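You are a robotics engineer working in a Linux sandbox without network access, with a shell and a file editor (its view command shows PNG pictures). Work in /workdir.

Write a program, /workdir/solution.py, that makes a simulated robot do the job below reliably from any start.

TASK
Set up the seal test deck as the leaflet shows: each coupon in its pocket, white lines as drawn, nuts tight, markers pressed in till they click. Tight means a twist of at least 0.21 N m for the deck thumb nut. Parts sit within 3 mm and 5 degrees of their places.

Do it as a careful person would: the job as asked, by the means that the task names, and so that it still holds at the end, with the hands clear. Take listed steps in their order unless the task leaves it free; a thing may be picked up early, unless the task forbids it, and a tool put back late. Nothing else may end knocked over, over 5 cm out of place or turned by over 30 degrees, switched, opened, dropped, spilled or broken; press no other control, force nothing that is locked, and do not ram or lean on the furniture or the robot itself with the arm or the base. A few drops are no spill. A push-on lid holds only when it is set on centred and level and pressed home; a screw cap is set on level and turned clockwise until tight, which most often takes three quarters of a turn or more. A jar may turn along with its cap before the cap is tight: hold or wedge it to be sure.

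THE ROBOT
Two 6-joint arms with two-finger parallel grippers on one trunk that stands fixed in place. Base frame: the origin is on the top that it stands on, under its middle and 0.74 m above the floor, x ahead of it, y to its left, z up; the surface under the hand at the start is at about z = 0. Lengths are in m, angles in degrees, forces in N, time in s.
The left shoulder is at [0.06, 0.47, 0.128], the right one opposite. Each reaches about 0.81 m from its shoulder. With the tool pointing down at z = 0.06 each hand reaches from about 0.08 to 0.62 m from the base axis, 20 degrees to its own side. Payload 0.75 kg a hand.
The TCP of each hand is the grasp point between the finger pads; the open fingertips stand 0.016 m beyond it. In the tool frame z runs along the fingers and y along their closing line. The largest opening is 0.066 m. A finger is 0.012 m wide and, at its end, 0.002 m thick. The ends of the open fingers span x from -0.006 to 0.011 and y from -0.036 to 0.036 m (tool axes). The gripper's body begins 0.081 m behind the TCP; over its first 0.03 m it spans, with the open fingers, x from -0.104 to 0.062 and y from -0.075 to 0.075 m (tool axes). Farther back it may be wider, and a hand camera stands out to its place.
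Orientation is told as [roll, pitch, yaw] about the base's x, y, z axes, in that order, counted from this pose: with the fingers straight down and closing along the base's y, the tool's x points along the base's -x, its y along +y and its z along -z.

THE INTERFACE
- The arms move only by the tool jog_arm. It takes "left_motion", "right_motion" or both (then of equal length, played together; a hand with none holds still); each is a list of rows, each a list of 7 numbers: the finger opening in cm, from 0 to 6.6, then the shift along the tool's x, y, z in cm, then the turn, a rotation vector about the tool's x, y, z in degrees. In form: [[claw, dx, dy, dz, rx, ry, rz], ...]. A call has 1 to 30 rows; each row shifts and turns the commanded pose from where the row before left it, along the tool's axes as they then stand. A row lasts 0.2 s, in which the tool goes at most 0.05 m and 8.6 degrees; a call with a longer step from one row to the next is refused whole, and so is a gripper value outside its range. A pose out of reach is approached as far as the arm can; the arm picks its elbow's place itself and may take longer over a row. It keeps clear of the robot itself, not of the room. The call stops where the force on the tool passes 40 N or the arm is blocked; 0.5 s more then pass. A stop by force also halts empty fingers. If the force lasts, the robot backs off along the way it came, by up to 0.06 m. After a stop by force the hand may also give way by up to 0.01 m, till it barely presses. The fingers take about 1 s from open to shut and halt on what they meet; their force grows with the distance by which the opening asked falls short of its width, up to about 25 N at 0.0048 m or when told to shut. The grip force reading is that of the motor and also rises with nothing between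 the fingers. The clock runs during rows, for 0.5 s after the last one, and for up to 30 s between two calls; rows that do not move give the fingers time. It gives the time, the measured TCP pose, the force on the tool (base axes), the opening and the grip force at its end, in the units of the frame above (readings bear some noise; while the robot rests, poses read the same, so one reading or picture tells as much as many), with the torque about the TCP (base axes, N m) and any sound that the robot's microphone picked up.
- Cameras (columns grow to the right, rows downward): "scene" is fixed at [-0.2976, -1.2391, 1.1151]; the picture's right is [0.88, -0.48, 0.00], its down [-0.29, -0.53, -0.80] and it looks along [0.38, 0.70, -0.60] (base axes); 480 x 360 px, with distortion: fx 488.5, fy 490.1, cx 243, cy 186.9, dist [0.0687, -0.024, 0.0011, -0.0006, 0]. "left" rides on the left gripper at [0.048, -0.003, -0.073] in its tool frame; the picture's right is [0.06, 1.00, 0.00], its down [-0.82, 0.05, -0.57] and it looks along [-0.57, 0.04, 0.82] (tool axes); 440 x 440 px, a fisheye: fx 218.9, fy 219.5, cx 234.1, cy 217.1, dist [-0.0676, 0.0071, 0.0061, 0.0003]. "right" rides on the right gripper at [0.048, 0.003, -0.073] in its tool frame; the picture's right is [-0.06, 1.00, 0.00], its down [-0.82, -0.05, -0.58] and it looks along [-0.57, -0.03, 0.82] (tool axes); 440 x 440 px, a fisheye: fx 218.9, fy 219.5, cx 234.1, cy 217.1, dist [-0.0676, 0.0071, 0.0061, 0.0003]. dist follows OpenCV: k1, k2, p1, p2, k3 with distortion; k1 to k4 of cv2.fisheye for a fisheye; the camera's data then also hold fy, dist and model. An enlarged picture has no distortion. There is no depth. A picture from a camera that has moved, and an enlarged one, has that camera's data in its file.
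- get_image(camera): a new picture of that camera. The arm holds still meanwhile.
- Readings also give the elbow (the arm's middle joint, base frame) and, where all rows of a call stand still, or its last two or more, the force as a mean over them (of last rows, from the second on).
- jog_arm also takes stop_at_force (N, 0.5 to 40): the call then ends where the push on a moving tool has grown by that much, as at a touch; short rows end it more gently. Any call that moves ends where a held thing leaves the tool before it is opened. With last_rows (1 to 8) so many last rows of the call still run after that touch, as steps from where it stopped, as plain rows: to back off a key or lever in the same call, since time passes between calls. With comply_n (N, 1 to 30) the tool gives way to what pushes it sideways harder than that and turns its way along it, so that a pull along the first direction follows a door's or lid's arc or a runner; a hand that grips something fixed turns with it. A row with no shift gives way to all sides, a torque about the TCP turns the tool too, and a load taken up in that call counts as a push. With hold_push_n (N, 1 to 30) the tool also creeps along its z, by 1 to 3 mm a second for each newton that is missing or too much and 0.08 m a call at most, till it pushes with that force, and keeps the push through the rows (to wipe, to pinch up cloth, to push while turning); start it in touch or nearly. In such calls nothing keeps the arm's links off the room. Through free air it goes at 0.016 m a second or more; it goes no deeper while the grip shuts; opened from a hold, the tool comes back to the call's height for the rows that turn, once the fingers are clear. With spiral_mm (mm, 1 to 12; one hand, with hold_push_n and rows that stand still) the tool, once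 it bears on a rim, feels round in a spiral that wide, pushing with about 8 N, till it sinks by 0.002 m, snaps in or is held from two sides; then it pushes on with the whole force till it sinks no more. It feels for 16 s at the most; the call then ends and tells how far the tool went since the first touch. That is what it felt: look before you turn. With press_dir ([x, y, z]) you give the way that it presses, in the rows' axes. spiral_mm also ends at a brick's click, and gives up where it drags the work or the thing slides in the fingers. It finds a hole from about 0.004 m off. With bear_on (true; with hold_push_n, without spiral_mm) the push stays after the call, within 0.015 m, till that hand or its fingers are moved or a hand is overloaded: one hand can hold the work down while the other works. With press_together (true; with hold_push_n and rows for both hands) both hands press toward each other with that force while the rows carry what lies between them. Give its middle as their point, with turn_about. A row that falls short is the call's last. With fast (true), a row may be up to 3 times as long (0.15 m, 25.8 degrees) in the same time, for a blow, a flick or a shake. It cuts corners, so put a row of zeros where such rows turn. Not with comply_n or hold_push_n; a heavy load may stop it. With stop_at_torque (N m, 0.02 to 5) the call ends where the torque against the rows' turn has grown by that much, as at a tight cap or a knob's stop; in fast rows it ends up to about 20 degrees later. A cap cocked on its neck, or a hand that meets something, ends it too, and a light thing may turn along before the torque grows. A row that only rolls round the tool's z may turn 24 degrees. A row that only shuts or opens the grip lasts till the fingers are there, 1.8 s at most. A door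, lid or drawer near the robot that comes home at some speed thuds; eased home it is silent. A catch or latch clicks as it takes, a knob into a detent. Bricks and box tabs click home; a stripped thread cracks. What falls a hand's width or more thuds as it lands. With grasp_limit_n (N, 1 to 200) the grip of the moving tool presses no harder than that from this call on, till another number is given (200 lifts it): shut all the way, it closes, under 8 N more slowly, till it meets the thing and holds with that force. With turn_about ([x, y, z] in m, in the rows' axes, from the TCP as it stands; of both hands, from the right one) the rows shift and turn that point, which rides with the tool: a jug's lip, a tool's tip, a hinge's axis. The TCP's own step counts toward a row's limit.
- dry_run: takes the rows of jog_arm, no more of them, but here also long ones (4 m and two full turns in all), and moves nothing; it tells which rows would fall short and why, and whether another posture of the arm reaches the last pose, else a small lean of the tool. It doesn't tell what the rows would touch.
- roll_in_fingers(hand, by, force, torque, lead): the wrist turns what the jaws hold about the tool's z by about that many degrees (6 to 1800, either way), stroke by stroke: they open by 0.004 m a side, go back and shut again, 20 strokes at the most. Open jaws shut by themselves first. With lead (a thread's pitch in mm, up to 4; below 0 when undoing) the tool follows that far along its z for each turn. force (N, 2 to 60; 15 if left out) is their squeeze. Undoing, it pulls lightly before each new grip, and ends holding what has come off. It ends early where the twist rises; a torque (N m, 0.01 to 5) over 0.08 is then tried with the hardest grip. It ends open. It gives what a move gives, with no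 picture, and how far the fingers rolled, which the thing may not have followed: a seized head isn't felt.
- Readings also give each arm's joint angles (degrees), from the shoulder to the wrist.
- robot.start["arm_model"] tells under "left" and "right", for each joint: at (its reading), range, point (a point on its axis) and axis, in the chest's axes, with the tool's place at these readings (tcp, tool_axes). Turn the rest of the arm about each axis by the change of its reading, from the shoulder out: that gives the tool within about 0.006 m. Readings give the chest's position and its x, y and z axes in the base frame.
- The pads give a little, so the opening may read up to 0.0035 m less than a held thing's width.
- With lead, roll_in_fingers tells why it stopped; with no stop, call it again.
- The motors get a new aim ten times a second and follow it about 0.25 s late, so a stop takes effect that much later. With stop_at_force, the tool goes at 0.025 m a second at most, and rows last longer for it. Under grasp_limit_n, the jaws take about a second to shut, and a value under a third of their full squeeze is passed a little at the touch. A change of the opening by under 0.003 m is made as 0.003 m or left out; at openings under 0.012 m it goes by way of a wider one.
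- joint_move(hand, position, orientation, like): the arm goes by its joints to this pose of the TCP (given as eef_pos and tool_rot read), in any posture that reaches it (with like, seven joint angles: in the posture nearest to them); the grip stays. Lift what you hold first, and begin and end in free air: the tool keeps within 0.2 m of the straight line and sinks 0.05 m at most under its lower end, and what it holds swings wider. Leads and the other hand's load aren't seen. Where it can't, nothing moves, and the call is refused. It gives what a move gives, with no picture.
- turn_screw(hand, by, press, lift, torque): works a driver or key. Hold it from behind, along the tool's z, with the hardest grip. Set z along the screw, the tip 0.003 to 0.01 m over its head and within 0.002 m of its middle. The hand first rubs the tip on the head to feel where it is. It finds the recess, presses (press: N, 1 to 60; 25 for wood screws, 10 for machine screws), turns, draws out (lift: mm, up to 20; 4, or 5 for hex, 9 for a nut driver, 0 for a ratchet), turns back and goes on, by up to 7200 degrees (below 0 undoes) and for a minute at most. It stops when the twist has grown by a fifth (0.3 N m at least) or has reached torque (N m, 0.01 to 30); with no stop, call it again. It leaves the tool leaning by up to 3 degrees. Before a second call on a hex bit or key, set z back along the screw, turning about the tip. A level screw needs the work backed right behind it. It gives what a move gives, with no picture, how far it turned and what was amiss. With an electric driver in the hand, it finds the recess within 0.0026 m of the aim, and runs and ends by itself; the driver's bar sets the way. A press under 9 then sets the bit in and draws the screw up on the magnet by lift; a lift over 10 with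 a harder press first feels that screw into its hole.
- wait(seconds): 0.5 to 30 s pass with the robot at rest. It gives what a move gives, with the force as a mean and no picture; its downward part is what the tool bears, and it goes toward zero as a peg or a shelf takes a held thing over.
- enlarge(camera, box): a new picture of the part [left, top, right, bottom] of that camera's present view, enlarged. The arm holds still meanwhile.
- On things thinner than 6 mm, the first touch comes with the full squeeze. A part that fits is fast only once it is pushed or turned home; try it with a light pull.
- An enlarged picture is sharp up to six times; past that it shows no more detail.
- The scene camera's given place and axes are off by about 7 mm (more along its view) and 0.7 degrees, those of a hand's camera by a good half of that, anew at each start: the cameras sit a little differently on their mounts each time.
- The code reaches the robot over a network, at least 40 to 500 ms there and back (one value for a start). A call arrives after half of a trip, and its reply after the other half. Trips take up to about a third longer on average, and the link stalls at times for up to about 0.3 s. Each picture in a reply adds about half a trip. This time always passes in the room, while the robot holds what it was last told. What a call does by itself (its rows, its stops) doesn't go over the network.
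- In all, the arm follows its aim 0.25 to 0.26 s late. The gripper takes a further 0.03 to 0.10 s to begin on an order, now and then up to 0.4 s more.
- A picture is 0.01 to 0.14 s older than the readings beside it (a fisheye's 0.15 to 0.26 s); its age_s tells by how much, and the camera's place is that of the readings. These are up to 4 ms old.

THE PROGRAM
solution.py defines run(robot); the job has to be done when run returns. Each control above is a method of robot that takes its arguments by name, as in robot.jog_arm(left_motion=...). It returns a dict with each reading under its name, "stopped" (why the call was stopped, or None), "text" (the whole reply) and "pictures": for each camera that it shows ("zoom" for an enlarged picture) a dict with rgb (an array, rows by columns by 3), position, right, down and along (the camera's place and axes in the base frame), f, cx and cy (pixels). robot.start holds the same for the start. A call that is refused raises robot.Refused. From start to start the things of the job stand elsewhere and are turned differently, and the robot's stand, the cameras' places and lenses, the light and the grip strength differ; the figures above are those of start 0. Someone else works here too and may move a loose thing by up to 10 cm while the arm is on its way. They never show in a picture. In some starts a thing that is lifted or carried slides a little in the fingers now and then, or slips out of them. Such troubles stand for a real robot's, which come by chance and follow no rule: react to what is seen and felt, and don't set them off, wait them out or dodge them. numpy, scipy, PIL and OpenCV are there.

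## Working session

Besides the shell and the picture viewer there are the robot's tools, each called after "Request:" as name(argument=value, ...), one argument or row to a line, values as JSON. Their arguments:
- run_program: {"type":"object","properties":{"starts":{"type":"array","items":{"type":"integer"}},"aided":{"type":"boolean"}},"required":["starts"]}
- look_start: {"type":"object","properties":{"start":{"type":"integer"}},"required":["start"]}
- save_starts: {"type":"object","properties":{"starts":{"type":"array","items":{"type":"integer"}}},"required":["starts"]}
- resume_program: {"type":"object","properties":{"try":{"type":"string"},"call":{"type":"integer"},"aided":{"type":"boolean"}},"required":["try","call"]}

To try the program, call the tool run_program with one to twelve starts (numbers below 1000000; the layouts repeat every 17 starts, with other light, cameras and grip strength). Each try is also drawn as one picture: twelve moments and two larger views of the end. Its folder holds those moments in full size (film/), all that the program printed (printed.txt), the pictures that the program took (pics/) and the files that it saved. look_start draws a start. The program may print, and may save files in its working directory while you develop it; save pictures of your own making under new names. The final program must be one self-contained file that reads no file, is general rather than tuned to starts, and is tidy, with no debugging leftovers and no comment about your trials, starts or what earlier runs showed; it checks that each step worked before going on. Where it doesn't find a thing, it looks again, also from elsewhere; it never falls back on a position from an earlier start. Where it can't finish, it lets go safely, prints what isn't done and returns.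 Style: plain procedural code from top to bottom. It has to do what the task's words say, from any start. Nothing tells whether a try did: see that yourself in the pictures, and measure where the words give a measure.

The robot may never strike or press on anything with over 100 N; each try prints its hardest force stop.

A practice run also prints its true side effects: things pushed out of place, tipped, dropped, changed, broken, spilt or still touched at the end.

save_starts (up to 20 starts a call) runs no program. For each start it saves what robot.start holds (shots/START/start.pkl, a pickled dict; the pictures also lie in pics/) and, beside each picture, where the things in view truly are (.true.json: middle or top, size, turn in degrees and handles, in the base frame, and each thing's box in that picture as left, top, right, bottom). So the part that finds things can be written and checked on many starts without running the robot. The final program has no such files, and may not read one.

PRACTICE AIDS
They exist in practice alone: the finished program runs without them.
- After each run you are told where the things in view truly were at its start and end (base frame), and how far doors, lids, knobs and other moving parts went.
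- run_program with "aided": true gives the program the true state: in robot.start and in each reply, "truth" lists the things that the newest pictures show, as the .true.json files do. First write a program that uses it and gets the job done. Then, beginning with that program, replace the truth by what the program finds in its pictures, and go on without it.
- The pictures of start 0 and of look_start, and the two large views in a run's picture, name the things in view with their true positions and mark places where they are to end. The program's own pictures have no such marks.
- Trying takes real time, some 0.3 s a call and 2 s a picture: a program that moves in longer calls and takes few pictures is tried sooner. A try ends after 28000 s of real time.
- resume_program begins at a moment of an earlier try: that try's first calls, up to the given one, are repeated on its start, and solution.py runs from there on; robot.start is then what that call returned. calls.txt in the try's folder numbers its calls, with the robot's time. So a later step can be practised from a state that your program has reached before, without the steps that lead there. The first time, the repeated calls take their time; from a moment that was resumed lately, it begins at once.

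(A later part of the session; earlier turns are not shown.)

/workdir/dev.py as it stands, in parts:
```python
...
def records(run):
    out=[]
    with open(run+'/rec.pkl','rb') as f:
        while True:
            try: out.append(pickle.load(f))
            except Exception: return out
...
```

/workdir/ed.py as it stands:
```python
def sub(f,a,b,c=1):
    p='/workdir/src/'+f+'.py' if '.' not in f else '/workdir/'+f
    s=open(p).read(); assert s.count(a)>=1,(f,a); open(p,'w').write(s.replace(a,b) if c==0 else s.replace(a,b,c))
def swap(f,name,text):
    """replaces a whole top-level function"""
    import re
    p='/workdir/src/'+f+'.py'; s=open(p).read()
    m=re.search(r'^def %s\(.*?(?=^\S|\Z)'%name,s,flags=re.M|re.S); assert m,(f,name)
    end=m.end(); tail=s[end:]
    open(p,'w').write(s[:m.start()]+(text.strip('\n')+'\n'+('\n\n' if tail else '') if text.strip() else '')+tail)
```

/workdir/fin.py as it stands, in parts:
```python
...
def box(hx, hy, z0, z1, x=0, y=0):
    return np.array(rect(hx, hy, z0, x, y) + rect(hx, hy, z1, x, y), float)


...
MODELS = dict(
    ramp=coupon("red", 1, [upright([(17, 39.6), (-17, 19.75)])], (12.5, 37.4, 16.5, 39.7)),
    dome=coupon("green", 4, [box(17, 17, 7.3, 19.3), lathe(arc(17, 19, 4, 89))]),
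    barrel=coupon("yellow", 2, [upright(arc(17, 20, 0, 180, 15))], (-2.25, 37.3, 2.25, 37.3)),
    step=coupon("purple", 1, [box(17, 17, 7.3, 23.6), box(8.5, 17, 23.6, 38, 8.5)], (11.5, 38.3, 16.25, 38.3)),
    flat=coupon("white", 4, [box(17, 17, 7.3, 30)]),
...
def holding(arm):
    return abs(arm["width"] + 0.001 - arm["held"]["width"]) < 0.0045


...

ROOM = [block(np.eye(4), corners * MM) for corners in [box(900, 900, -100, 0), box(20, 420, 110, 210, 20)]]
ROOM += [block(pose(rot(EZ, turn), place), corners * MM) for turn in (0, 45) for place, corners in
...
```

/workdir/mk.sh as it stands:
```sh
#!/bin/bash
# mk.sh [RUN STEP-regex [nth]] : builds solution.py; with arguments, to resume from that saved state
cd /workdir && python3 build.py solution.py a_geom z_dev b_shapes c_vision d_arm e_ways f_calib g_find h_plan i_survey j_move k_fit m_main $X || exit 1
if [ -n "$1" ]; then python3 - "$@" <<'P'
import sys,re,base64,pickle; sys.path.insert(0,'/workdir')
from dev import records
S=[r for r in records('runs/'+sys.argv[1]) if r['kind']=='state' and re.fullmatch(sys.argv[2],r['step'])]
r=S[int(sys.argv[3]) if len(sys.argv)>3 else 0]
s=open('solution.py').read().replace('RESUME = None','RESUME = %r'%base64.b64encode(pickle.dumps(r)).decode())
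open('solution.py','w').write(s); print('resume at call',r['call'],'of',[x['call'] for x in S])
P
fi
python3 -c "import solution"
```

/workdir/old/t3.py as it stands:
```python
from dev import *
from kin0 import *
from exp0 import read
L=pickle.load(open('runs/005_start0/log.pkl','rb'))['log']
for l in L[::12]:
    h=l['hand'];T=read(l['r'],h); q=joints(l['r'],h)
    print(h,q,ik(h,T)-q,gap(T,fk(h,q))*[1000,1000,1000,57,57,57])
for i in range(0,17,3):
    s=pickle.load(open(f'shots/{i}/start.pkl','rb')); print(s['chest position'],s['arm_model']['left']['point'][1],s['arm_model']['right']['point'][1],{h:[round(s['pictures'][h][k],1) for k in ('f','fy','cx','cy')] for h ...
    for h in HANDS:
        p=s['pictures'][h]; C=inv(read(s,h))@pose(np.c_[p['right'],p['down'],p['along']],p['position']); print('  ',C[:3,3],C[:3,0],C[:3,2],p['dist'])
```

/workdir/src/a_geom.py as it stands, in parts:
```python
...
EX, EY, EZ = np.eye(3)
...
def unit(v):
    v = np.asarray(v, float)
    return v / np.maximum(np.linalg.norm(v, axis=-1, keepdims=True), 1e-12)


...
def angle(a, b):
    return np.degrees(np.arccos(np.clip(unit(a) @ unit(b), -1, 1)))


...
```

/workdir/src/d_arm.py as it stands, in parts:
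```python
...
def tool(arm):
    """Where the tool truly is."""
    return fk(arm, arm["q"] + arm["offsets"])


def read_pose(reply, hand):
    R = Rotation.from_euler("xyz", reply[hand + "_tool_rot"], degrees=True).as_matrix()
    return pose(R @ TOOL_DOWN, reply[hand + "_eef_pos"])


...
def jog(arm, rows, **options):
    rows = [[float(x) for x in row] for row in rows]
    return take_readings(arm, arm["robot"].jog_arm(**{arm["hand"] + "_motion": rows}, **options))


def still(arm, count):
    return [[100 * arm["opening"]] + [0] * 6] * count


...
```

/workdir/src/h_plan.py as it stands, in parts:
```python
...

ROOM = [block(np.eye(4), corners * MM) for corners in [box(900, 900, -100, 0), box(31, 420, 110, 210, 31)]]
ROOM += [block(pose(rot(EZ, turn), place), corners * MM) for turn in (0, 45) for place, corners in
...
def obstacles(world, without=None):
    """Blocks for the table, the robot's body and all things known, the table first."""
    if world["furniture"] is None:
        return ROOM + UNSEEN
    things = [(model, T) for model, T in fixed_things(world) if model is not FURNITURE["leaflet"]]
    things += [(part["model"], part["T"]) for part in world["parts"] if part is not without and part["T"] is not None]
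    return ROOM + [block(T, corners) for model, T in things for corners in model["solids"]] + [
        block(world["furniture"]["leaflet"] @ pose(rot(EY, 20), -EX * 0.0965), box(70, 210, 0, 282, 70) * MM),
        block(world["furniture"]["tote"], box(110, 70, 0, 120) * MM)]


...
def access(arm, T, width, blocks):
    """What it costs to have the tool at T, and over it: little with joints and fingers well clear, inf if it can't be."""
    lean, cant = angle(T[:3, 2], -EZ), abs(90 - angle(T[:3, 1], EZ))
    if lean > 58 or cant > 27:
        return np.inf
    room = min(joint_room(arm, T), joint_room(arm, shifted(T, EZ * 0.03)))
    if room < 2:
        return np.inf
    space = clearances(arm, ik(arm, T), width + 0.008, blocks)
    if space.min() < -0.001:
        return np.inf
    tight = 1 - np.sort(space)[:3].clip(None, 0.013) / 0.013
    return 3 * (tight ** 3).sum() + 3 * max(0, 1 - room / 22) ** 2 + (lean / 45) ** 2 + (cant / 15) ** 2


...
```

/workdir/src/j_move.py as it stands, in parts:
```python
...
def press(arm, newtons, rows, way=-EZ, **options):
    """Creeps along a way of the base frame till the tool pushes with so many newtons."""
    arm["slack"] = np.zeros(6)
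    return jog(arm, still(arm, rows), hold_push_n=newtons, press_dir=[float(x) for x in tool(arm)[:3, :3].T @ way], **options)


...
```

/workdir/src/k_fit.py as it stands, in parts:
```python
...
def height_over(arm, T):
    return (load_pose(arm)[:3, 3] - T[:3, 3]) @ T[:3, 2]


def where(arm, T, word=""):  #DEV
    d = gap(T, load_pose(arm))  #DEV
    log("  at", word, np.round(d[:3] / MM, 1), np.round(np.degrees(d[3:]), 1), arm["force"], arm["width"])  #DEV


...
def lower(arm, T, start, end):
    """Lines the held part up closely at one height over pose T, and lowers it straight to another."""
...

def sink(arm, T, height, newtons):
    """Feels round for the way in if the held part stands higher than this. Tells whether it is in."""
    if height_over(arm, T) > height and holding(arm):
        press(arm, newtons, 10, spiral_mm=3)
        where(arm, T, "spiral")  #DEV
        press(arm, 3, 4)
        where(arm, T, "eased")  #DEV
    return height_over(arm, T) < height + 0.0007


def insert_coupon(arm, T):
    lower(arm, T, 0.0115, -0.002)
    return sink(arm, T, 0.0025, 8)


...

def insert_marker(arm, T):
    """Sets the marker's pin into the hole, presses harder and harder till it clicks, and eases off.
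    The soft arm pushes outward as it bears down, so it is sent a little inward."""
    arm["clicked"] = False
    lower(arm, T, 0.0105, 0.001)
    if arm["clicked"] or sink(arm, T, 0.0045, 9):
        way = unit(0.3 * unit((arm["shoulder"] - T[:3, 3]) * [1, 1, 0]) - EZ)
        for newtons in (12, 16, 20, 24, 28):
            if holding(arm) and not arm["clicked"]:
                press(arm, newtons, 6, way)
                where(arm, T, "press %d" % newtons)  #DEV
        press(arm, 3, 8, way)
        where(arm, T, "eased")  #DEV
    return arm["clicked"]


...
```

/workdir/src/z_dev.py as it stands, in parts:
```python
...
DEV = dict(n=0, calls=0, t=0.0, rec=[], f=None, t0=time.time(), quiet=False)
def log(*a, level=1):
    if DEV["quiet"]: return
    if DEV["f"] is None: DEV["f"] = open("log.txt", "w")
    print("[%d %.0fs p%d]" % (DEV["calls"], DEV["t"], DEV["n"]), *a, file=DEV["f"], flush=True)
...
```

```bash
cd /workdir && python3 - <<'P'
from ed import *
sub('h_plan','box(31, 420, 110, 210, 31)','box(20, 420, 110, 210, 20)')
sub('h_plan','''    return 3 * (tight ** 3).sum() + 3 * max(0, 1 - room / 22) ** 2 + (lean / 45) ** 2 + (cant / 15) ** 2''',
'''    near_trunk = space[1] < 0.022
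    return 3 * (tight ** 3).sum() + 3 * max(0, 1 - room / 22) ** 2 + (lean / 45) ** 2 + (cant / 15) ** 2 + 6 * near_trunk''')
sub('h_plan','"""Blocks for the table, the robot\'s body and all things known, the table first."""','"""Blocks for the table, the trunk\'s beam, the rest of the robot\'s body and all things known, in that order."""')
P
cat > t9.py <<'P'
from dev import *
from m_main import *
import re
num=r'\[([^]]*)\]'
rows=[]
for run in sorted(sum([glob.glob('runs/'+a+'*') for a in sys.argv[1:]],[])):
    C={x['call']:x for x in records(run) if x['kind']=='call'}
    cur=None
    for l in open(run+'/log.txt'):
        c=int(l[1:].split()[0]); b=l.split('] ',1)[1].strip()
        if b.startswith('==='): name,hand=b.split()[1:3]
        m=re.match(r'at (over|down|spiral|eased) %s %s %s'%(num,num,num),b)
        if m and MODELS[name]['kind']=='coupon':
            d=np.array(m.group(2).split(),float); T=read_pose(C[c]['reply'],hand); sh=np.array([0.06,0.47*(1 if hand=='left' else -1),0])
            y=unit(T[:3,1]*[1,1,0]); x=np.cross(EZ,y); r=unit((T[:3,3]-sh)*[1,1,0])
            if m.group(1)=='over': cur=dict(run=run[-2:],name=name,hand=hand,reach=np.linalg.norm((T[:3,3]-sh)[:2]),lean=angle(T[:3,2],-EZ),x=x,y=y,r=r); rows.append(cur)
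            cur[m.group(1)]=d
for r in rows:
    e=r.get('eased',r.get('spiral',r['down'])); r['end']=e
    r['v']=np.array([e@r['x'],e@r['y'],e@r['r'],e@np.cross(EZ,r['r']),e[2]])
    r['dr']=np.array([(r['down']-r['over'])@r['r'],(r['down']-r['over'])@np.cross(EZ,r['r']),r['down'][2]])
print(len(rows),'spirals',sum('spiral' in r for r in rows),'fail',sum(r['end'][2]>3.2 for r in rows))
for lo,hi in ((0,0.5),(0.5,0.58),(0.58,1)):
  for sp in (False,True):
    S=[r for r in rows if lo<=r['reach']<hi and ('spiral' in r)==sp and r['end'][2]<3.2]
    if S: V=np.array([r['v'] for r in S]); D=np.array([r['dr'] for r in S]); print(lo,sp,len(S),'end(toolx,tooly,rad,tan,z)',V.mean(0).round(1),V.std(0).round(1),'drift(rad,tan,zdown)',D.mean(0).round(1),D.std(0).round(1))
print(np.sort([r['down'][2] for r in rows]).round(1))
P
python3 t9.py 021 023
```

```text
86 spirals 55 fail 5
0 False 3 end(toolx,tooly,rad,tan,z) [-0.5  0.   0.2  0.1 -0.9] [0.3 0.3 0.4 0.6 0.3] drift(rad,tan,zdown) [-0.1  0.5 -0.9] [0.4 0.7 0.3]
0 True 4 end(toolx,tooly,rad,tan,z) [-0.8  0.2 -0.   0.3 -0.4] [0.1 0.2 0.6 0.5 0.2] drift(rad,tan,zdown) [2.4 0.4 6.4] [1.4 0.5 0.6]
0.5 False 23 end(toolx,tooly,rad,tan,z) [-0.3 -0.   0.3  0.1 -0. ] [0.4 0.5 0.5 0.4 1.2] drift(rad,tan,zdown) [ 0.3  0.2 -0. ] [0.8 0.6 1.2]
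0.5 True 15 end(toolx,tooly,rad,tan,z) [-0.3  0.4  0.4 -0.3 -0.3] [0.8 0.7 0.8 0.8 0.8] drift(rad,tan,zdown) [ 2.9 -0.3  6.3] [2.1 0.6 1.2]
0.58 False 5 end(toolx,tooly,rad,tan,z) [ 0.6  0.1  0.7 -0.2  0.4] [0.8 0.6 0.8 0.4 0.9] drift(rad,tan,zdown) [ 0.8 -0.5  0.4] [0.9 0.4 0.9]
0.58 True 31 end(toolx,tooly,rad,tan,z) [ 0.4  0.1  0.5 -0.2 -0. ] [1.4 0.6 1.2 0.9 1. ] drift(rad,tan,zdown) [ 2.9 -0.1  6.8] [1.7 1.1 0.9]
[-1.7 -1.5 -1.1 -1.1 -1.1 -1.  -1.  -1.  -0.8 -0.8 -0.8 -0.7 -0.7 -0.6 -0.5 -0.4 -0.4 -0.2 -0.2  0.1  0.2  0.6  0.8  1.1  1.1  1.1  1.2  1.8  1.8  2.1  2.3  2.8  4.9  4.9  5.3  5.4  5.4  5.6  5.7  5.7  5.7  5.8  5.9
  6.   6.   6.1  6.1  6.2  6.2  6.3  6.3  6.3  6.5  6.6  6.6  6.7  6.7  6.8  6.9  6.9  7.   7.   7.   7.1  7.1  7.1  7.1  7.2  7.2  7.2  7.4  7.4  7.5  7.5  7.5  7.7  7.7  7.7  7.7  7.7  7.8  7.8  8.   8.2  8.2  8.5]
```

```bash
cd /workdir && python3 - <<'P'
from ed import *
swap('j_move','press','''def press(arm, newtons, rows, **options):
    """Creeps down till the tool pushes with so many newtons. The soft arm pushes outward then, so it is sent a little inward."""
    way = unit(0.35 * unit((arm["shoulder"] - tool(arm)[:3, 3]) * [1, 1, 0]) - EZ)
    arm["slack"] = np.zeros(6)
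    jog(arm, still(arm, rows), hold_push_n=newtons, press_dir=[float(x) for x in tool(arm)[:3, :3].T @ way], **options)
''')
swap('k_fit','sink','''def sink(arm, T, height, newtons):
    """Presses the held part lightly, then feels round for the way in, while it stands higher than this. Tells whether it is in."""
    for options in ({}, dict(spiral_mm=3)):
        if height_over(arm, T) > height and holding(arm):
            press(arm, newtons, 8, **options)
            where(arm, T, "spiral" if options else "pushed")  #DEV
    if arm["force"][2] > 5:
        press(arm, 3, 4)
        where(arm, T, "eased")  #DEV
    return height_over(arm, T) < height + 0.0007 and holding(arm)
''')
sub('k_fit','lower(arm, T, 0.0115, -0.002)','lower(arm, T, 0.0115, 0.0045)')
swap('k_fit','insert_marker','''def insert_marker(arm, T):
    """Sets the marker's pin into the hole, presses harder and harder till it clicks, and eases off."""
    arm["clicked"] = False
    lower(arm, T, 0.0105, 0.002)
    if arm["clicked"] or sink(arm, T, 0.0045, 8):
        for newtons in (12, 16, 20, 24, 28):
            if holding(arm) and not arm["clicked"]:
                press(arm, newtons, 6)
                where(arm, T, "press %d" % newtons)  #DEV
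        press(arm, 3, 8)
        where(arm, T, "eased")  #DEV
    return arm["clicked"]
''')
sub('k_fit','''    lower(arm, T, 0.0115, 0.0045)
    return sink(arm, T, 0.0025, 8)''','''    lower(arm, T, 0.0115, 0.0045)
    return sink(arm, T, 0.0022, 7)''')
P
sed -i "s/at (over|down|spiral|eased)/at (over|down|spiral|pushed|eased)/; s/r.get('spiral',r\['down'\])/r.get('spiral',r.get('pushed',r['down']))/" t9.py; ./mk.sh; export OMP_NUM_THREADS=1 OPENBLAS_NUM_THREADS=1; python3 t3.py 26 27 | cut -c1-250
```

```text
27 ramp:L0 dome:R0L0 barr:L0 step:R19 flat:L12 groo:R0L0 ridg:R20 cone:L0 bar:R23(1.4/5.6) nut:L1 nut:L1R0 mark:L11(1.4/9.3)L36 mark:L33(2.6/5.9) 21s
26 ramp:L0 dome:R8 barr:L19 step:R0 flat:L0 groo:R19 ridg:R50(9.5/13.3) cone:L19 bar:R1 nut:L0 nut:L5(1.7/10.2)L42R0 mark:L54(7.6/9.1) mark:L13(2.5/10.5)R36 29s
```

Request:
run_program(
  starts=[48,49,50,51,52,53,54],
)

```text
start 48: the program ran to its end; ended at 1330 s after 781 calls; force stops 0; side effects: none; picture: runs/025_start48/film.png
truly, at the start (base frame, m): deck plate middle [0.387, -0.012, 0.021], turned -88.0 degrees; ramp coupon middle [0.109, 0.291, 0.02], turned -99.0 degrees; dome coupon middle [0.38, -0.334, 0.026], turned -90.0 degrees; barrel coupon middle [0.36, 0.289, 0.027], turned -90.0 degrees; step coupon middle [0.373, -0.253, 0.027], turned 28.0 degrees; groove coupon middle [0.3, -0.334, 0.026], turned 0.0 degrees; flat coupon middle [0.527, 0.294, 0.019], turned 41.0 degrees; ridge coupon middle [0.483, -0.266, 0.027], turned 28.0 degrees; cone coupon middle [0.619, 0.279, 0.019], turned 61.0 degrees; clamp bar middle [0.198, -0.265, 0.027], turned -90.0 degrees; deck thumb nut middle [0.243, 0.295, 0.022], turned -128.0 degrees; tracking marker middle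 [0.273, 0.203, 0.016], turned -172.0 degrees; deck thumb nut middle [0.329, 0.405, 0.022], turned -85.0 degrees; tracking marker middle [0.443, 0.3, 0.016], turned 107.0 degrees; coupon board middle [0.37, 0.299, 0.011], turned -90.0 degrees; deck leaflet middle [0.612, -0.002, 0.133], turned -89.0 degrees
truly, at the end (base frame, m): deck plate middle [0.387, -0.012, 0.021], turned -88.0 degrees; ramp coupon middle [0.418, 0.076, 0.032], turned -88.0 degrees; dome coupon middle [0.419, 0.017, 0.03], turned -88.0 degrees; barrel coupon middle [0.421, -0.04, 0.031], turned 92.0 degrees; step coupon middle [0.423, -0.099, 0.031], turned 2.0 degrees; groove coupon middle [0.35, 0.073, 0.03], turned -88.0 degrees; flat coupon middle [0.351, 0.016, 0.027], turned -88.0 degrees; ridge coupon middle [0.353, -0.043, 0.031], turned -178.0 degrees; cone coupon middle [0.355, -0.1, 0.031], turned 2.0 degrees; clamp bar middle [0.387, -0.012, 0.047], turned 92.0 degrees; deck thumb nut middle [0.391, -0.154, 0.043], turned -44.0 degrees; tracking marker middle [0.437, 0.131, 0.042], turned 58.0 degrees; deck thumb nut middle [0.383, 0.13, 0.043], turned -171.0 degrees; tracking marker middle [0.337, -0.156, 0.042], turned 144.0 degrees; red hose plug middle [0.316, 0.492, 0.015], turned 0.0 degrees; yellow hose plug middle [0.282, 0.492, 0.015], turned -178.0 degrees

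start 49: the program ran to its end; ended at 1193 s after 719 calls; force stops 0; side effects: none; picture: runs/025_start49/film.png
truly, at the start (base frame, m): deck plate middle [0.378, -0.009, 0.021], turned -91.0 degrees; ramp coupon middle [0.359, 0.37, 0.028], turned -128.0 degrees; dome coupon middle [0.38, -0.334, 0.026], turned -90.0 degrees; barrel coupon middle [0.36, 0.289, 0.027], turned -90.0 degrees; step coupon middle [0.338, -0.261, 0.027], turned 150.0 degrees; groove coupon middle [0.212, -0.268, 0.022], turned -42.0 degrees; flat coupon middle [0.281, 0.343, 0.023], turned 154.0 degrees; ridge coupon middle [0.426, -0.223, 0.027], turned 162.0 degrees; cone coupon middle [0.477, 0.307, 0.027], turned -63.0 degrees; clamp bar middle [0.37, -0.409, 0.043], turned 0.0 degrees; deck thumb nut middle [0.178, 0.159, 0.014], turned 7.0 degrees; tracking marker middle [0.529, 0.364, 0.008], turned -72.0 degrees; deck thumb nut middle [0.227, 0.161, 0.014], turned -83.0 degrees; tracking marker middle [0.301, 0.247, 0.016], turned -156.0 degrees; coupon board middle [0.37, 0.299, 0.011], turned -90.0 degrees; deck leaflet middle [0.613, -0.006, 0.133], turned -92.0 degrees
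truly, at the end (base frame, m): deck plate middle [0.377, -0.009, 0.021], turned -90.0 degrees; ramp coupon middle [0.411, 0.078, 0.032], turned -90.0 degrees; dome coupon middle [0.412, 0.019, 0.03], turned 0.0 degrees; barrel coupon middle [0.411, -0.038, 0.031], turned -90.0 degrees; step coupon middle [0.41, -0.097, 0.031], turned 0.0 degrees; groove coupon middle [0.343, 0.077, 0.03], turned -90.0 degrees; flat coupon middle [0.343, 0.02, 0.027], turned 90.0 degrees; ridge coupon middle [0.342, -0.039, 0.031], turned 0.0 degrees; cone coupon middle [0.342, -0.096, 0.031], turned 0.0 degrees; clamp bar middle [0.377, -0.009, 0.047], turned -90.0 degrees; deck thumb nut middle [0.376, -0.151, 0.043], turned -66.0 degrees; tracking marker middle [0.432, 0.132, 0.042], turned 85.0 degrees; deck thumb nut middle [0.378, 0.133, 0.043], turned 158.0 degrees; tracking marker middle [0.322, -0.151, 0.042], turned 138.0 degrees; yellow hose plug middle [0.282, 0.492, 0.015], turned -178.0 degrees; teal t-shirt middle [0.353, -0.587, 0.036], its own corners (two of the hem, then the upper outer ends) [[0.358, -0.666, 0.005], [0.349, -0.594, 0.005], [0.451, -0.538, 0.005], [0.276, -0.642, 0.005]], the middle of its top edge [0.376, -0.503, 0.009], 20% lying open

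start 50: the program ran to its end; ended at 1308 s after 829 calls; force stops 0; side effects: none; picture: runs/025_start50/film.png
truly, at the start (base frame, m): deck plate middle [0.399, -0.014, 0.021], turned -89.0 degrees; ramp coupon middle [0.605, 0.3, 0.02], turned 18.0 degrees; dome coupon middle [0.367, -0.345, 0.026], turned -87.0 degrees; barrel coupon middle [0.36, 0.289, 0.027], turned -90.0 degrees; step coupon middle [0.194, -0.241, 0.023], turned 51.0 degrees; groove coupon middle [0.246, -0.348, 0.026], turned -23.0 degrees; flat coupon middle [0.249, 0.169, 0.021], turned -176.0 degrees; ridge coupon middle [0.443, -0.23, 0.027], turned 102.0 degrees; cone coupon middle [0.291, 0.418, 0.027], turned 31.0 degrees; clamp bar middle [0.362, -0.421, 0.043], turned 3.0 degrees; deck thumb nut middle [0.378, 0.233, 0.022], turned 137.0 degrees; tracking marker middle [0.463, 0.332, 0.016], turned 138.0 degrees; deck thumb nut middle [0.356, 0.377, 0.022], turned -89.0 degrees; tracking marker middle [0.526, 0.288, 0.008], turned 30.0 degrees; deck leaflet middle [0.617, -0.019, 0.133], turned -92.0 degrees; coupon board middle [0.37, 0.299, 0.011], turned -90.0 degrees
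truly, at the end (base frame, m): deck plate middle [0.399, -0.014, 0.021], turned -89.0 degrees; ramp coupon middle [0.431, 0.073, 0.032], turned -89.0 degrees; dome coupon middle [0.432, 0.015, 0.03], turned -179.0 degrees; barrel coupon middle [0.433, -0.043, 0.031], turned 91.0 degrees; step coupon middle [0.434, -0.101, 0.031], turned 1.0 degrees; groove coupon middle [0.363, 0.072, 0.03], turned -89.0 degrees; flat coupon middle [0.364, 0.015, 0.027], turned -89.0 degrees; ridge coupon middle [0.365, -0.044, 0.031], turned 1.0 degrees; cone coupon middle [0.366, -0.102, 0.031], turned -179.0 degrees; clamp bar middle [0.399, -0.013, 0.047], turned -89.0 degrees; deck thumb nut middle [0.397, 0.128, 0.043], turned -15.0 degrees; tracking marker middle [0.451, 0.128, 0.042], turned 57.0 degrees; deck thumb nut middle [0.401, -0.156, 0.043], turned -79.0 degrees; tracking marker middle [0.347, -0.157, 0.042], turned 109.0 degrees; teal t-shirt middle [0.353, -0.587, 0.036], its own corners (two of the hem, then the upper outer ends) [[0.358, -0.666, 0.005], [0.349, -0.594, 0.005], [0.451, -0.538, 0.005], [0.276, -0.642, 0.005]], the middle of its top edge [0.376, -0.503, 0.009], 20% lying open; soft goods tote middle [0.362, -0.59, 0.045], turned -90.0 degrees

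start 51: the program ran to its end; ended at 1597 s after 879 calls; force stops 0; side effects: none; picture: runs/025_start51/film.png
truly, at the start (base frame, m): deck plate middle [0.38, -0.016, 0.021], turned -87.0 degrees; ramp coupon middle [0.318, 0.436, 0.025], turned -94.0 degrees; dome coupon middle [0.365, -0.339, 0.026], turned -90.0 degrees; barrel coupon middle [0.36, 0.289, 0.027], turned -90.0 degrees; step coupon middle [0.382, -0.251, 0.027], turned 75.0 degrees; groove coupon middle [0.3, -0.257, 0.026], turned 101.0 degrees; flat coupon middle [0.439, 0.325, 0.023], turned -32.0 degrees; ridge coupon middle [0.229, -0.269, 0.027], turned 170.0 degrees; cone coupon middle [0.291, 0.198, 0.027], turned 152.0 degrees; clamp bar middle [0.356, -0.414, 0.043], turned 0.0 degrees; deck thumb nut middle [0.551, 0.285, 0.014], turned 168.0 degrees; tracking marker middle [0.248, 0.367, 0.016], turned -156.0 degrees; deck thumb nut middle [0.187, 0.185, 0.014], turned -32.0 degrees; tracking marker middle [0.478, 0.386, 0.016], turned -50.0 degrees; coupon board middle [0.37, 0.299, 0.011], turned -90.0 degrees; deck leaflet middle [0.618, -0.002, 0.133], turned -88.0 degrees
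truly, at the end (base frame, m): deck plate middle [0.379, -0.016, 0.021], turned -87.0 degrees; ramp coupon middle [0.408, 0.073, 0.032], turned -87.0 degrees; dome coupon middle [0.411, 0.015, 0.03], turned -87.0 degrees; barrel coupon middle [0.415, -0.042, 0.031], turned -87.0 degrees; step coupon middle [0.418, -0.101, 0.031], turned 3.0 degrees; groove coupon middle [0.34, 0.069, 0.03], turned 93.0 degrees; flat coupon middle [0.343, 0.012, 0.027], turned 3.0 degrees; ridge coupon middle [0.347, -0.047, 0.031], turned -177.0 degrees; cone coupon middle [0.35, -0.104, 0.031], turned 3.0 degrees; clamp bar middle [0.379, -0.016, 0.047], turned -87.0 degrees; deck thumb nut middle [0.387, -0.158, 0.043], turned -102.0 degrees; tracking marker middle [0.334, -0.161, 0.042], turned -102.0 degrees; deck thumb nut middle [0.371, 0.126, 0.043], turned 42.0 degrees; tracking marker middle [0.425, 0.129, 0.042], turned 68.0 degrees; red hose plug middle [0.316, 0.492, 0.015], turned 0.0 degrees; yellow hose plug middle [0.282, 0.492, 0.015], turned -178.0 degrees

start 52: the program ran to its end; ended at 1639 s after 976 calls; force stops 0; side effects: none; picture: runs/025_start52/film.png
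truly, at the start (base frame, m): deck plate middle [0.396, 0.042, 0.021], turned -92.0 degrees; ramp coupon middle [0.563, 0.349, 0.02], turned 3.0 degrees; dome coupon middle [0.38, -0.284, 0.026], turned -90.0 degrees; barrel coupon middle [0.36, 0.339, 0.027], turned -90.0 degrees; step coupon middle [0.374, -0.168, 0.027], turned 13.0 degrees; groove coupon middle [0.179, -0.168, 0.018], turned 172.0 degrees; flat coupon middle [0.639, 0.405, 0.015], turned 46.0 degrees; ridge coupon middle [0.223, -0.25, 0.024], turned -120.0 degrees; cone coupon middle [0.253, 0.408, 0.027], turned 38.0 degrees; clamp bar middle [0.328, -0.392, 0.035], turned 178.0 degrees; deck thumb nut middle [0.162, 0.203, 0.014], turned -4.0 degrees; tracking marker middle [0.354, 0.477, 0.012], turned -141.0 degrees; deck thumb nut middle [0.209, 0.199, 0.014], turned 95.0 degrees; tracking marker middle [0.243, 0.302, 0.015], turned -104.0 degrees; coupon board middle [0.37, 0.349, 0.011], turned -90.0 degrees; blue hose plug middle [0.388, 0.542, 0.015], turned -177.0 degrees
truly, at the end (base frame, m): deck plate middle [0.396, 0.042, 0.021], turned -92.0 degrees; ramp coupon middle [0.433, 0.128, 0.032], turned -92.0 degrees; dome coupon middle [0.431, 0.07, 0.03], turned 88.0 degrees; barrel coupon middle [0.429, 0.013, 0.031], turned -92.0 degrees; step coupon middle [0.427, -0.045, 0.031], turned -2.0 degrees; groove coupon middle [0.364, 0.131, 0.03], turned 88.0 degrees; flat coupon middle [0.362, 0.073, 0.027], turned -92.0 degrees; ridge coupon middle [0.36, 0.014, 0.031], turned 178.0 degrees; cone coupon middle [0.36, -0.044, 0.031], turned 178.0 degrees; clamp bar middle [0.396, 0.043, 0.047], turned -92.0 degrees; deck thumb nut middle [0.391, -0.1, 0.043], turned -63.0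 degrees; tracking marker middle [0.337, -0.098, 0.042], turned -135.0 degrees; deck thumb nut middle [0.4, 0.184, 0.043], turned 120.0 degrees; tracking marker middle [0.454, 0.183, 0.042], turned 121.0 degrees; teal t-shirt middle [0.353, -0.537, 0.036], its own corners (two of the hem, then the upper outer ends) [[0.357, -0.617, 0.005], [0.349, -0.544, 0.005], [0.451, -0.488, 0.005], [0.276, -0.592, 0.005]], the middle of its top edge [0.376, -0.453, 0.009], 20% lying open; yellow hose plug middle [0.282, 0.542, 0.015], turned -178.0 degrees

start 53: the program ran to its end; ended at 1471 s after 847 calls; force stops 0; side effects: none; picture: runs/025_start53/film.png
truly, at the start (base frame, m): deck plate middle [0.375, -0.013, 0.021], turned -94.0 degrees; ramp coupon middle [0.489, 0.375, 0.028], turned 64.0 degrees; dome coupon middle [0.38, -0.334, 0.026], turned -90.0 degrees; barrel coupon middle [0.36, 0.289, 0.027], turned -90.0 degrees; step coupon middle [0.449, -0.336, 0.027], turned 19.0 degrees; groove coupon middle [0.205, -0.236, 0.018], turned -170.0 degrees; flat coupon middle [0.343, 0.4, 0.023], turned 164.0 degrees; ridge coupon middle [0.299, -0.273, 0.027], turned -43.0 degrees; cone coupon middle [0.528, 0.268, 0.023], turned -101.0 degrees; clamp bar middle [0.37, -0.409, 0.043], turned 0.0 degrees; deck thumb nut middle [0.207, 0.157, 0.014], turned -123.0 degrees; tracking marker middle [0.266, 0.259, 0.016], turned 43.0 degrees; deck thumb nut middle [0.139, 0.184, 0.014], turned -23.0 degrees; tracking marker middle [0.414, 0.445, 0.008], turned 112.0 degrees; coupon board middle [0.37, 0.299, 0.011], turned -90.0 degrees; deck leaflet middle [0.622, -0.028, 0.133], turned -88.0 degrees
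truly, at the end (base frame, m): deck plate middle [0.375, -0.013, 0.021], turned -95.0 degrees; ramp coupon middle [0.416, 0.071, 0.032], turned -95.0 degrees; dome coupon middle [0.411, 0.012, 0.03], turned 175.0 degrees; barrel coupon middle [0.406, -0.045, 0.031], turned -95.0 degrees; step coupon middle [0.402, -0.103, 0.031], turned -5.0 degrees; groove coupon middle [0.348, 0.076, 0.03], turned 85.0 degrees; flat coupon middle [0.343, 0.019, 0.027], turned 175.0 degrees; ridge coupon middle [0.338, -0.04, 0.031], turned -5.0 degrees; cone coupon middle [0.333, -0.098, 0.031], turned 175.0 degrees; clamp bar middle [0.374, -0.014, 0.047], turned -95.0 degrees; deck thumb nut middle [0.363, -0.155, 0.043], turned 118.0 degrees; tracking marker middle [0.44, 0.124, 0.042], turned 73.0 degrees; deck thumb nut middle [0.387, 0.128, 0.043], turned -132.0 degrees; tracking marker middle [0.309, -0.151, 0.042], turned -67.0 degrees; yellow hose plug middle [0.282, 0.492, 0.015], turned -1.0 degrees; red hose plug middle [0.316, 0.492, 0.015], turned 0.0 degrees

start 54: the program ran to its end; ended at 1220 s after 731 calls; force stops 0; side effects: none; picture: runs/025_start54/film.png
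truly, at the start (base frame, m): deck plate middle [0.368, -0.021, 0.021], turned -89.0 degrees; ramp coupon middle [0.593, 0.309, 0.02], turned -133.0 degrees; dome coupon middle [0.352, -0.345, 0.026], turned -89.0 degrees; barrel coupon middle [0.36, 0.289, 0.027], turned -90.0 degrees; step coupon middle [0.216, -0.26, 0.027], turned -155.0 degrees; groove coupon middle [0.444, -0.322, 0.026], turned 25.0 degrees; flat coupon middle [0.248, 0.264, 0.023], turned 82.0 degrees; ridge coupon middle [0.231, -0.36, 0.027], turned -41.0 degrees; cone coupon middle [0.216, 0.363, 0.023], turned 66.0 degrees; clamp bar middle [0.343, -0.42, 0.043], turned 1.0 degrees; deck thumb nut middle [0.21, 0.137, 0.014], turned 25.0 degrees; tracking marker middle [0.365, 0.184, 0.016], turned 114.0 degrees; deck thumb nut middle [0.34, 0.431, 0.014], turned 117.0 degrees; tracking marker middle [0.203, 0.188, 0.008], turned -148.0 degrees; coupon board middle [0.37, 0.299, 0.011], turned -90.0 degrees; deck leaflet middle [0.617, -0.05, 0.133], turned -90.0 degrees
truly, at the end (base frame, m): deck plate middle [0.366, -0.021, 0.021], turned -89.0 degrees; ramp coupon middle [0.398, 0.067, 0.032], turned -89.0 degrees; dome coupon middle [0.4, 0.008, 0.03], turned -179.0 degrees; barrel coupon middle [0.4, -0.049, 0.031], turned -89.0 degrees; step coupon middle [0.401, -0.108, 0.031], turned 1.0 degrees; groove coupon middle [0.33, 0.065, 0.03], turned 91.0 degrees; flat coupon middle [0.332, 0.008, 0.027], turned 1.0 degrees; ridge coupon middle [0.332, -0.051, 0.031], turned 1.0 degrees; cone coupon middle [0.333, -0.109, 0.031], turned -179.0 degrees; clamp bar middle [0.365, -0.022, 0.047], turned -89.0 degrees; deck thumb nut middle [0.364, 0.121, 0.043], turned -169.0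 degrees; tracking marker middle [0.418, 0.122, 0.042], turned 54.0 degrees; deck thumb nut middle [0.368, -0.163, 0.043], turned -164.0 degrees; tracking marker middle [0.314, -0.164, 0.042], turned 50.0 degrees; red hose plug middle [0.316, 0.492, 0.015], turned 0.0 degrees; yellow hose plug middle [0.282, 0.492, 0.015], turned -178.0 degrees
```

```bash
cd /workdir && export OMP_NUM_THREADS=1 OPENBLAS_NUM_THREADS=1 && python3 sm.py 025; python3 t9.py 025; ls; ls runs 2>/dev/null | tail -20
```

```text
025_start48 |ramp:L>19 |ramp:L0 (-2.9 0.4 1.2) |dome:R18 (2.3 0.8 5.1) (1.0 0.5 1.7) |barr:L20 spiral@166 (-0.7 1.0 2.3) |step:R0 spiral@192 (-0.2 0.5 2.4) |flat:L4 (1.2 0.6 0.7) |groo:R21 spiral@259 (-5.8 0.8 3.4) |ridg:R1 (0.7 0.6 0.5) |cone:L31 (0.5 0.6 0.4) |bar:R2 (4.2 1.4 2.3) |nut:L2 r95 7r r132 t24 t25 t23 t25 t26 t31 |nut:L>8 |nut:R1 spiral@571 r187 7r r44 t25 t26 t34 t32 |mark:L41 *snap* spiral@726 |mark:L>15 |mark:R36 HOLD0.44/1/1@768 p12 *snap* p16 wall 1256 
025_start49 |ramp:L0 (-0.7 0.8 2.4) |dome:R17 (-2.0 0.5 3.9) |barr:L20 (0.0 0.5 0.3) |step:R1 spiral@171 spiral@186 (0.5 0.6 1.7) |flat:L2 (1.0 0.5 0.9) |groo:R14 spiral@230 (-2.8 0.9 3.4) |ridg:R1 (0.6 0.5 1.2) |cone:L19 (0.7 0.7 0.8) |bar:R10 (5.4 1.9 0.8) |nut:L3 r94 7r r134 t31 t32 t31 t32 |nut:L>3 |nut:R0 r185 7r r48 t32 t39 t28 t35 |mark:L33 p12 *snap* p16 |mark:L>12 |mark:R36 *snap* spiral@712 wall 1165 
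025_start50 |ramp:L2 HOLD0.59/5/0@92 (-4.1 0.8 2.0) |dome:R20 spiral@130 (-1.6 0.7 4.4) |barr:L20 spiral@155 (-6.5 0.9 1.5) |step:R9 (0.2 1.1 2.3) |flat:L15 (1.0 0.6 0.6) |groo:R20 (-0.9 0.9 1.8) |ridg:R1 (0.5 0.7 0.9) |cone:L30 (0.8 0.5 1.2) |bar:R10 (0.7 0.6 0.2) |nut:L2 spiral@342 r95 7r r158 t17 t26 t21 t26 t22 t28 t22 t24 |nut:L>6 |nut:R1 spiral@563 r189 7r r41 t22 t18 t22 t22 t21 t19 t20 t20 |mark:L36 spiral@761 p12 *snap* p16 |mark:L>11 |mark:R31 p12 *snap* p16 wall 1294 
025_start51 |ramp:L10 (-1.2 0.6 4.8) |dome:R9 spiral@122 (-1.8 0.8 4.2) |barr:L19 (-0.1 0.6 0.4) |step:R1 (-7.0 1.0 7.5) (-0.3 0.9 2.3) |flat:L2 INSP0.91/90@193 |flat:L0 STOP LEFT STOPPED IN ROW 8 (LEFT HAND): @208 LOST FLAT [0.401 0.183 0.115] 0.0@208 FIND@257 |flat:L0 (1.1 0.6 0.5) |groo:R19 (0.3 1.0 2.3) |ridg:R1 spiral@332 (0.4 0.6 0.3) |cone:L20 (0.7 0.6 0.9) |bar:R1 (1.8 1.2 0.4) |nut:L2 r98 7r r233 t23 t25 t25 t26 t27 t26 t27 t29 |nut:L>51 |nut:R>53 |nut:R1 spiral@675 r186 7r r43 t22 t24 t23 t33 |mark:L29 p12 *snap* p16 |mark:L>13 INSP0.90/45@817 |mark:L>18 |mark:R42 p12 *snap* p16 wall 1454 
025_start52 |ramp:L0 spiral@94 (0.1 0.3 0.7) |dome:R28 (-2.1 0.4 3.8) |barr:L9 (-0.7 0.5 0.3) |step:R1 spiral@180 (-7.3 1.1 6.3) (-5.8 1.0 3.5) |flat:L4 (1.0 0.7 0.5) |groo:R>2 |groo:L1 (1.3 0.5 1.0) |ridg:R11 (1.2 0.8 1.0) |cone:L10 spiral@318 (-4.7 0.8 1.6) |bar:R29 (0.1 1.1 0.4) |nut:L2 spiral@380 r92 7r r130 t41 t35 t41 t46 |nut:L>4 |nut:R1 r182 7r r41 t34 t35 t32 t35 |mark:L39 p12 *snap* p16 *pop* |mark:L38 INSP0.44/287@706 FIND@752 |mark:L38 INSP0.37/0@756 FIND@802 |mark:L38 INSP0.38/0@806 FIND@852 |mark:L38 INSP0.41/1@856 FIND@902 |mark:L38 INSP0.47/0@906 p12 *snap* p16 |mark:L30 |mark:L29 deck0.28 spiral@968 p12 *snap* p16 wall 1442 
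025_start53 |ramp:L1 (-2.8 0.5 2.1) |dome:R10 (-1.1 0.9 4.2) |barr:L19 (-0.7 0.8 2.4) |step:R0 (0.6 0.6 1.2) |flat:L1 (0.8 0.5 2.4) |groo:R21 (-2.0 0.8 1.4) |ridg:R1 (0.9 0.8 0.9) |cone:L10 spiral@297 (2.1 0.8 0.4) |bar:R2 (5.8 3.2 2.1) (1.0 1.3 0.1) |nut:L1 r92 7r r155 t25 t23 t21 t23 t25 t26 t25 t25 |nut:L>10 |nut:R1 r180 7r r49 t23 t21 t22 t23 t24 t22 t21 t22 |mark:L27 DECK MOVED [-0.4 -4.4  0. ] -0.6@788 DECK MOVED [0.7 4.6 0. ] 0.4@790 *snap* spiral@795 |mark:L>15 HOLD0.71/4/1@813 |mark:R37 p12 *snap* p16 wall 1364 
025_start54 |ramp:L1 (-0.7 0.6 2.5) |dome:R8 (-1.6 0.6 3.0) |barr:L20 (-0.3 1.0 1.6) |step:R1 spiral@177 (0.3 0.5 0.4) |flat:L2 spiral@204 (0.5 0.1 0.6) |groo:R11 (1.4 0.6 1.7) |ridg:R10 (-0.3 0.9 1.5) |cone:L12 (-1.2 0.1 1.2) |bar:R1 spiral@306 (5.3 2.7 0.8) (1.8 1.1 0.9) |nut:L4 r95 7r r136 t27 t31 t28 t32 |nut:L>7 |nut:R0 r179 7r r48 t27 t28 t31 t34 |mark:L31 p12 *snap* p16 |mark:L>11 |mark:R37 *snap* spiral@724 wall 1126 
57 spirals 16 fail 1
0 False 1 end(toolx,tooly,rad,tan,z) [-0.6  0.9  1.   0.3  0. ] [0. 0. 0. 0. 0.] drift(rad,tan,zdown) [ 3.3  0.4 10. ] [0. 0. 0.]
0.5 False 21 end(toolx,tooly,rad,tan,z) [-0.5  0.  -0.2  0.1 -0.4] [0.5 0.5 0.6 0.6 0.5] drift(rad,tan,zdown) [ 0.6 -0.3  6.2] [1.  0.7 1.6]
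0.5 True 7 end(toolx,tooly,rad,tan,z) [-1.   0.2 -0.6 -0.3 -0.4] [0.9 0.6 0.9 0.9 0.4] drift(rad,tan,zdown) [ 2.  -0.2  7.4] [1.7 0.7 1.1]
0.58 False 19 end(toolx,tooly,rad,tan,z) [-0.1  0.2 -0.1 -0.3  0.3] [0.7 0.8 0.5 0.9 0.9] drift(rad,tan,zdown) [ 0.2 -0.4  6.6] [1.4 0.8 3.4]
0.58 True 8 end(toolx,tooly,rad,tan,z) [ 0.  -0.   0.   0.  -0.2] [0.8 0.4 0.7 0.6 0.4] drift(rad,tan,zdown) [2.3 0.1 8.1] [1.3 0.5 1.6]
[ 0.3  0.6  2.1  3.2  3.4  3.8  4.   4.5  4.7  4.8  5.   5.1  5.3  5.5  5.5  5.6  6.   6.   6.   6.1  6.2  6.2  6.3  6.3  6.5  6.5  6.6  6.6  6.7  6.8  6.9  7.   7.1  7.1  7.2  7.3  7.3  7.3  7.5  7.6  8.   8.3  8.6
  8.8  8.9  9.3  9.4  9.8  9.8 10.  10.  10.1 10.4 10.4 10.8 11.2 11.4]
an1.py
an2.py
an3.py
an4.py
an5.py
an6.py
an7.py
an8.py
build.py
col.pkl
col.py
col2.py
cov.py
data.pkl
data.py
dev.py
dry.pkl
dryS.pkl
ed.py
fin.py
found.pkl
fur.pkl
lg
mk.sh
mont.py
old
pics
plot.py
q1.py
q2.py
ref.pkl
ref.py
runs
shots
showlog.py
sm.py
solution.py
src
start0
sv.py
t1.py
t2.py
t3.py
t4.pkl
t4.py
t5.py
t6.py
t7.py
t8.py
t9.py
v
v1.py
v2.py
v3.py
v4.py
v5.py
v6.py
020_start36
021_start38
021_start39
021_start40
021_start41
022_start41
023_start42
023_start43
023_start44
023_start45
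023_start46
023_start47
024_start44
025_start48
025_start49
025_start50
025_start51
025_start52
025_start53
025_start54
```

```bash
cd /workdir; ls runs/025_start52; cat lg; cat runs/025_start52/printed.txt | tail -30
```

```text
calls.txt
film
film.png
log.txt
pics
printed.txt
rec.pkl
solution.py
#!/bin/bash
# lg RUN [first call] [last call] [regex]
f=$(ls -d /workdir/runs/$1* | head -1)/log.txt
sed "s/np.float64//g; s/, 'stops so far[^']*'//; s/  */ /g" $f | grep -v "> [a-z_]* \['stops so far" | awk -v a=${2:-0} -v b=${3:-99999} '{n=substr($1,2)+0; if (n>=a && n<=b) print}' | grep -E "${4:-.}" | if [ -z "$4" ]; then grep -v settle; else cat; fi | cut -c1-${W:-300}
```

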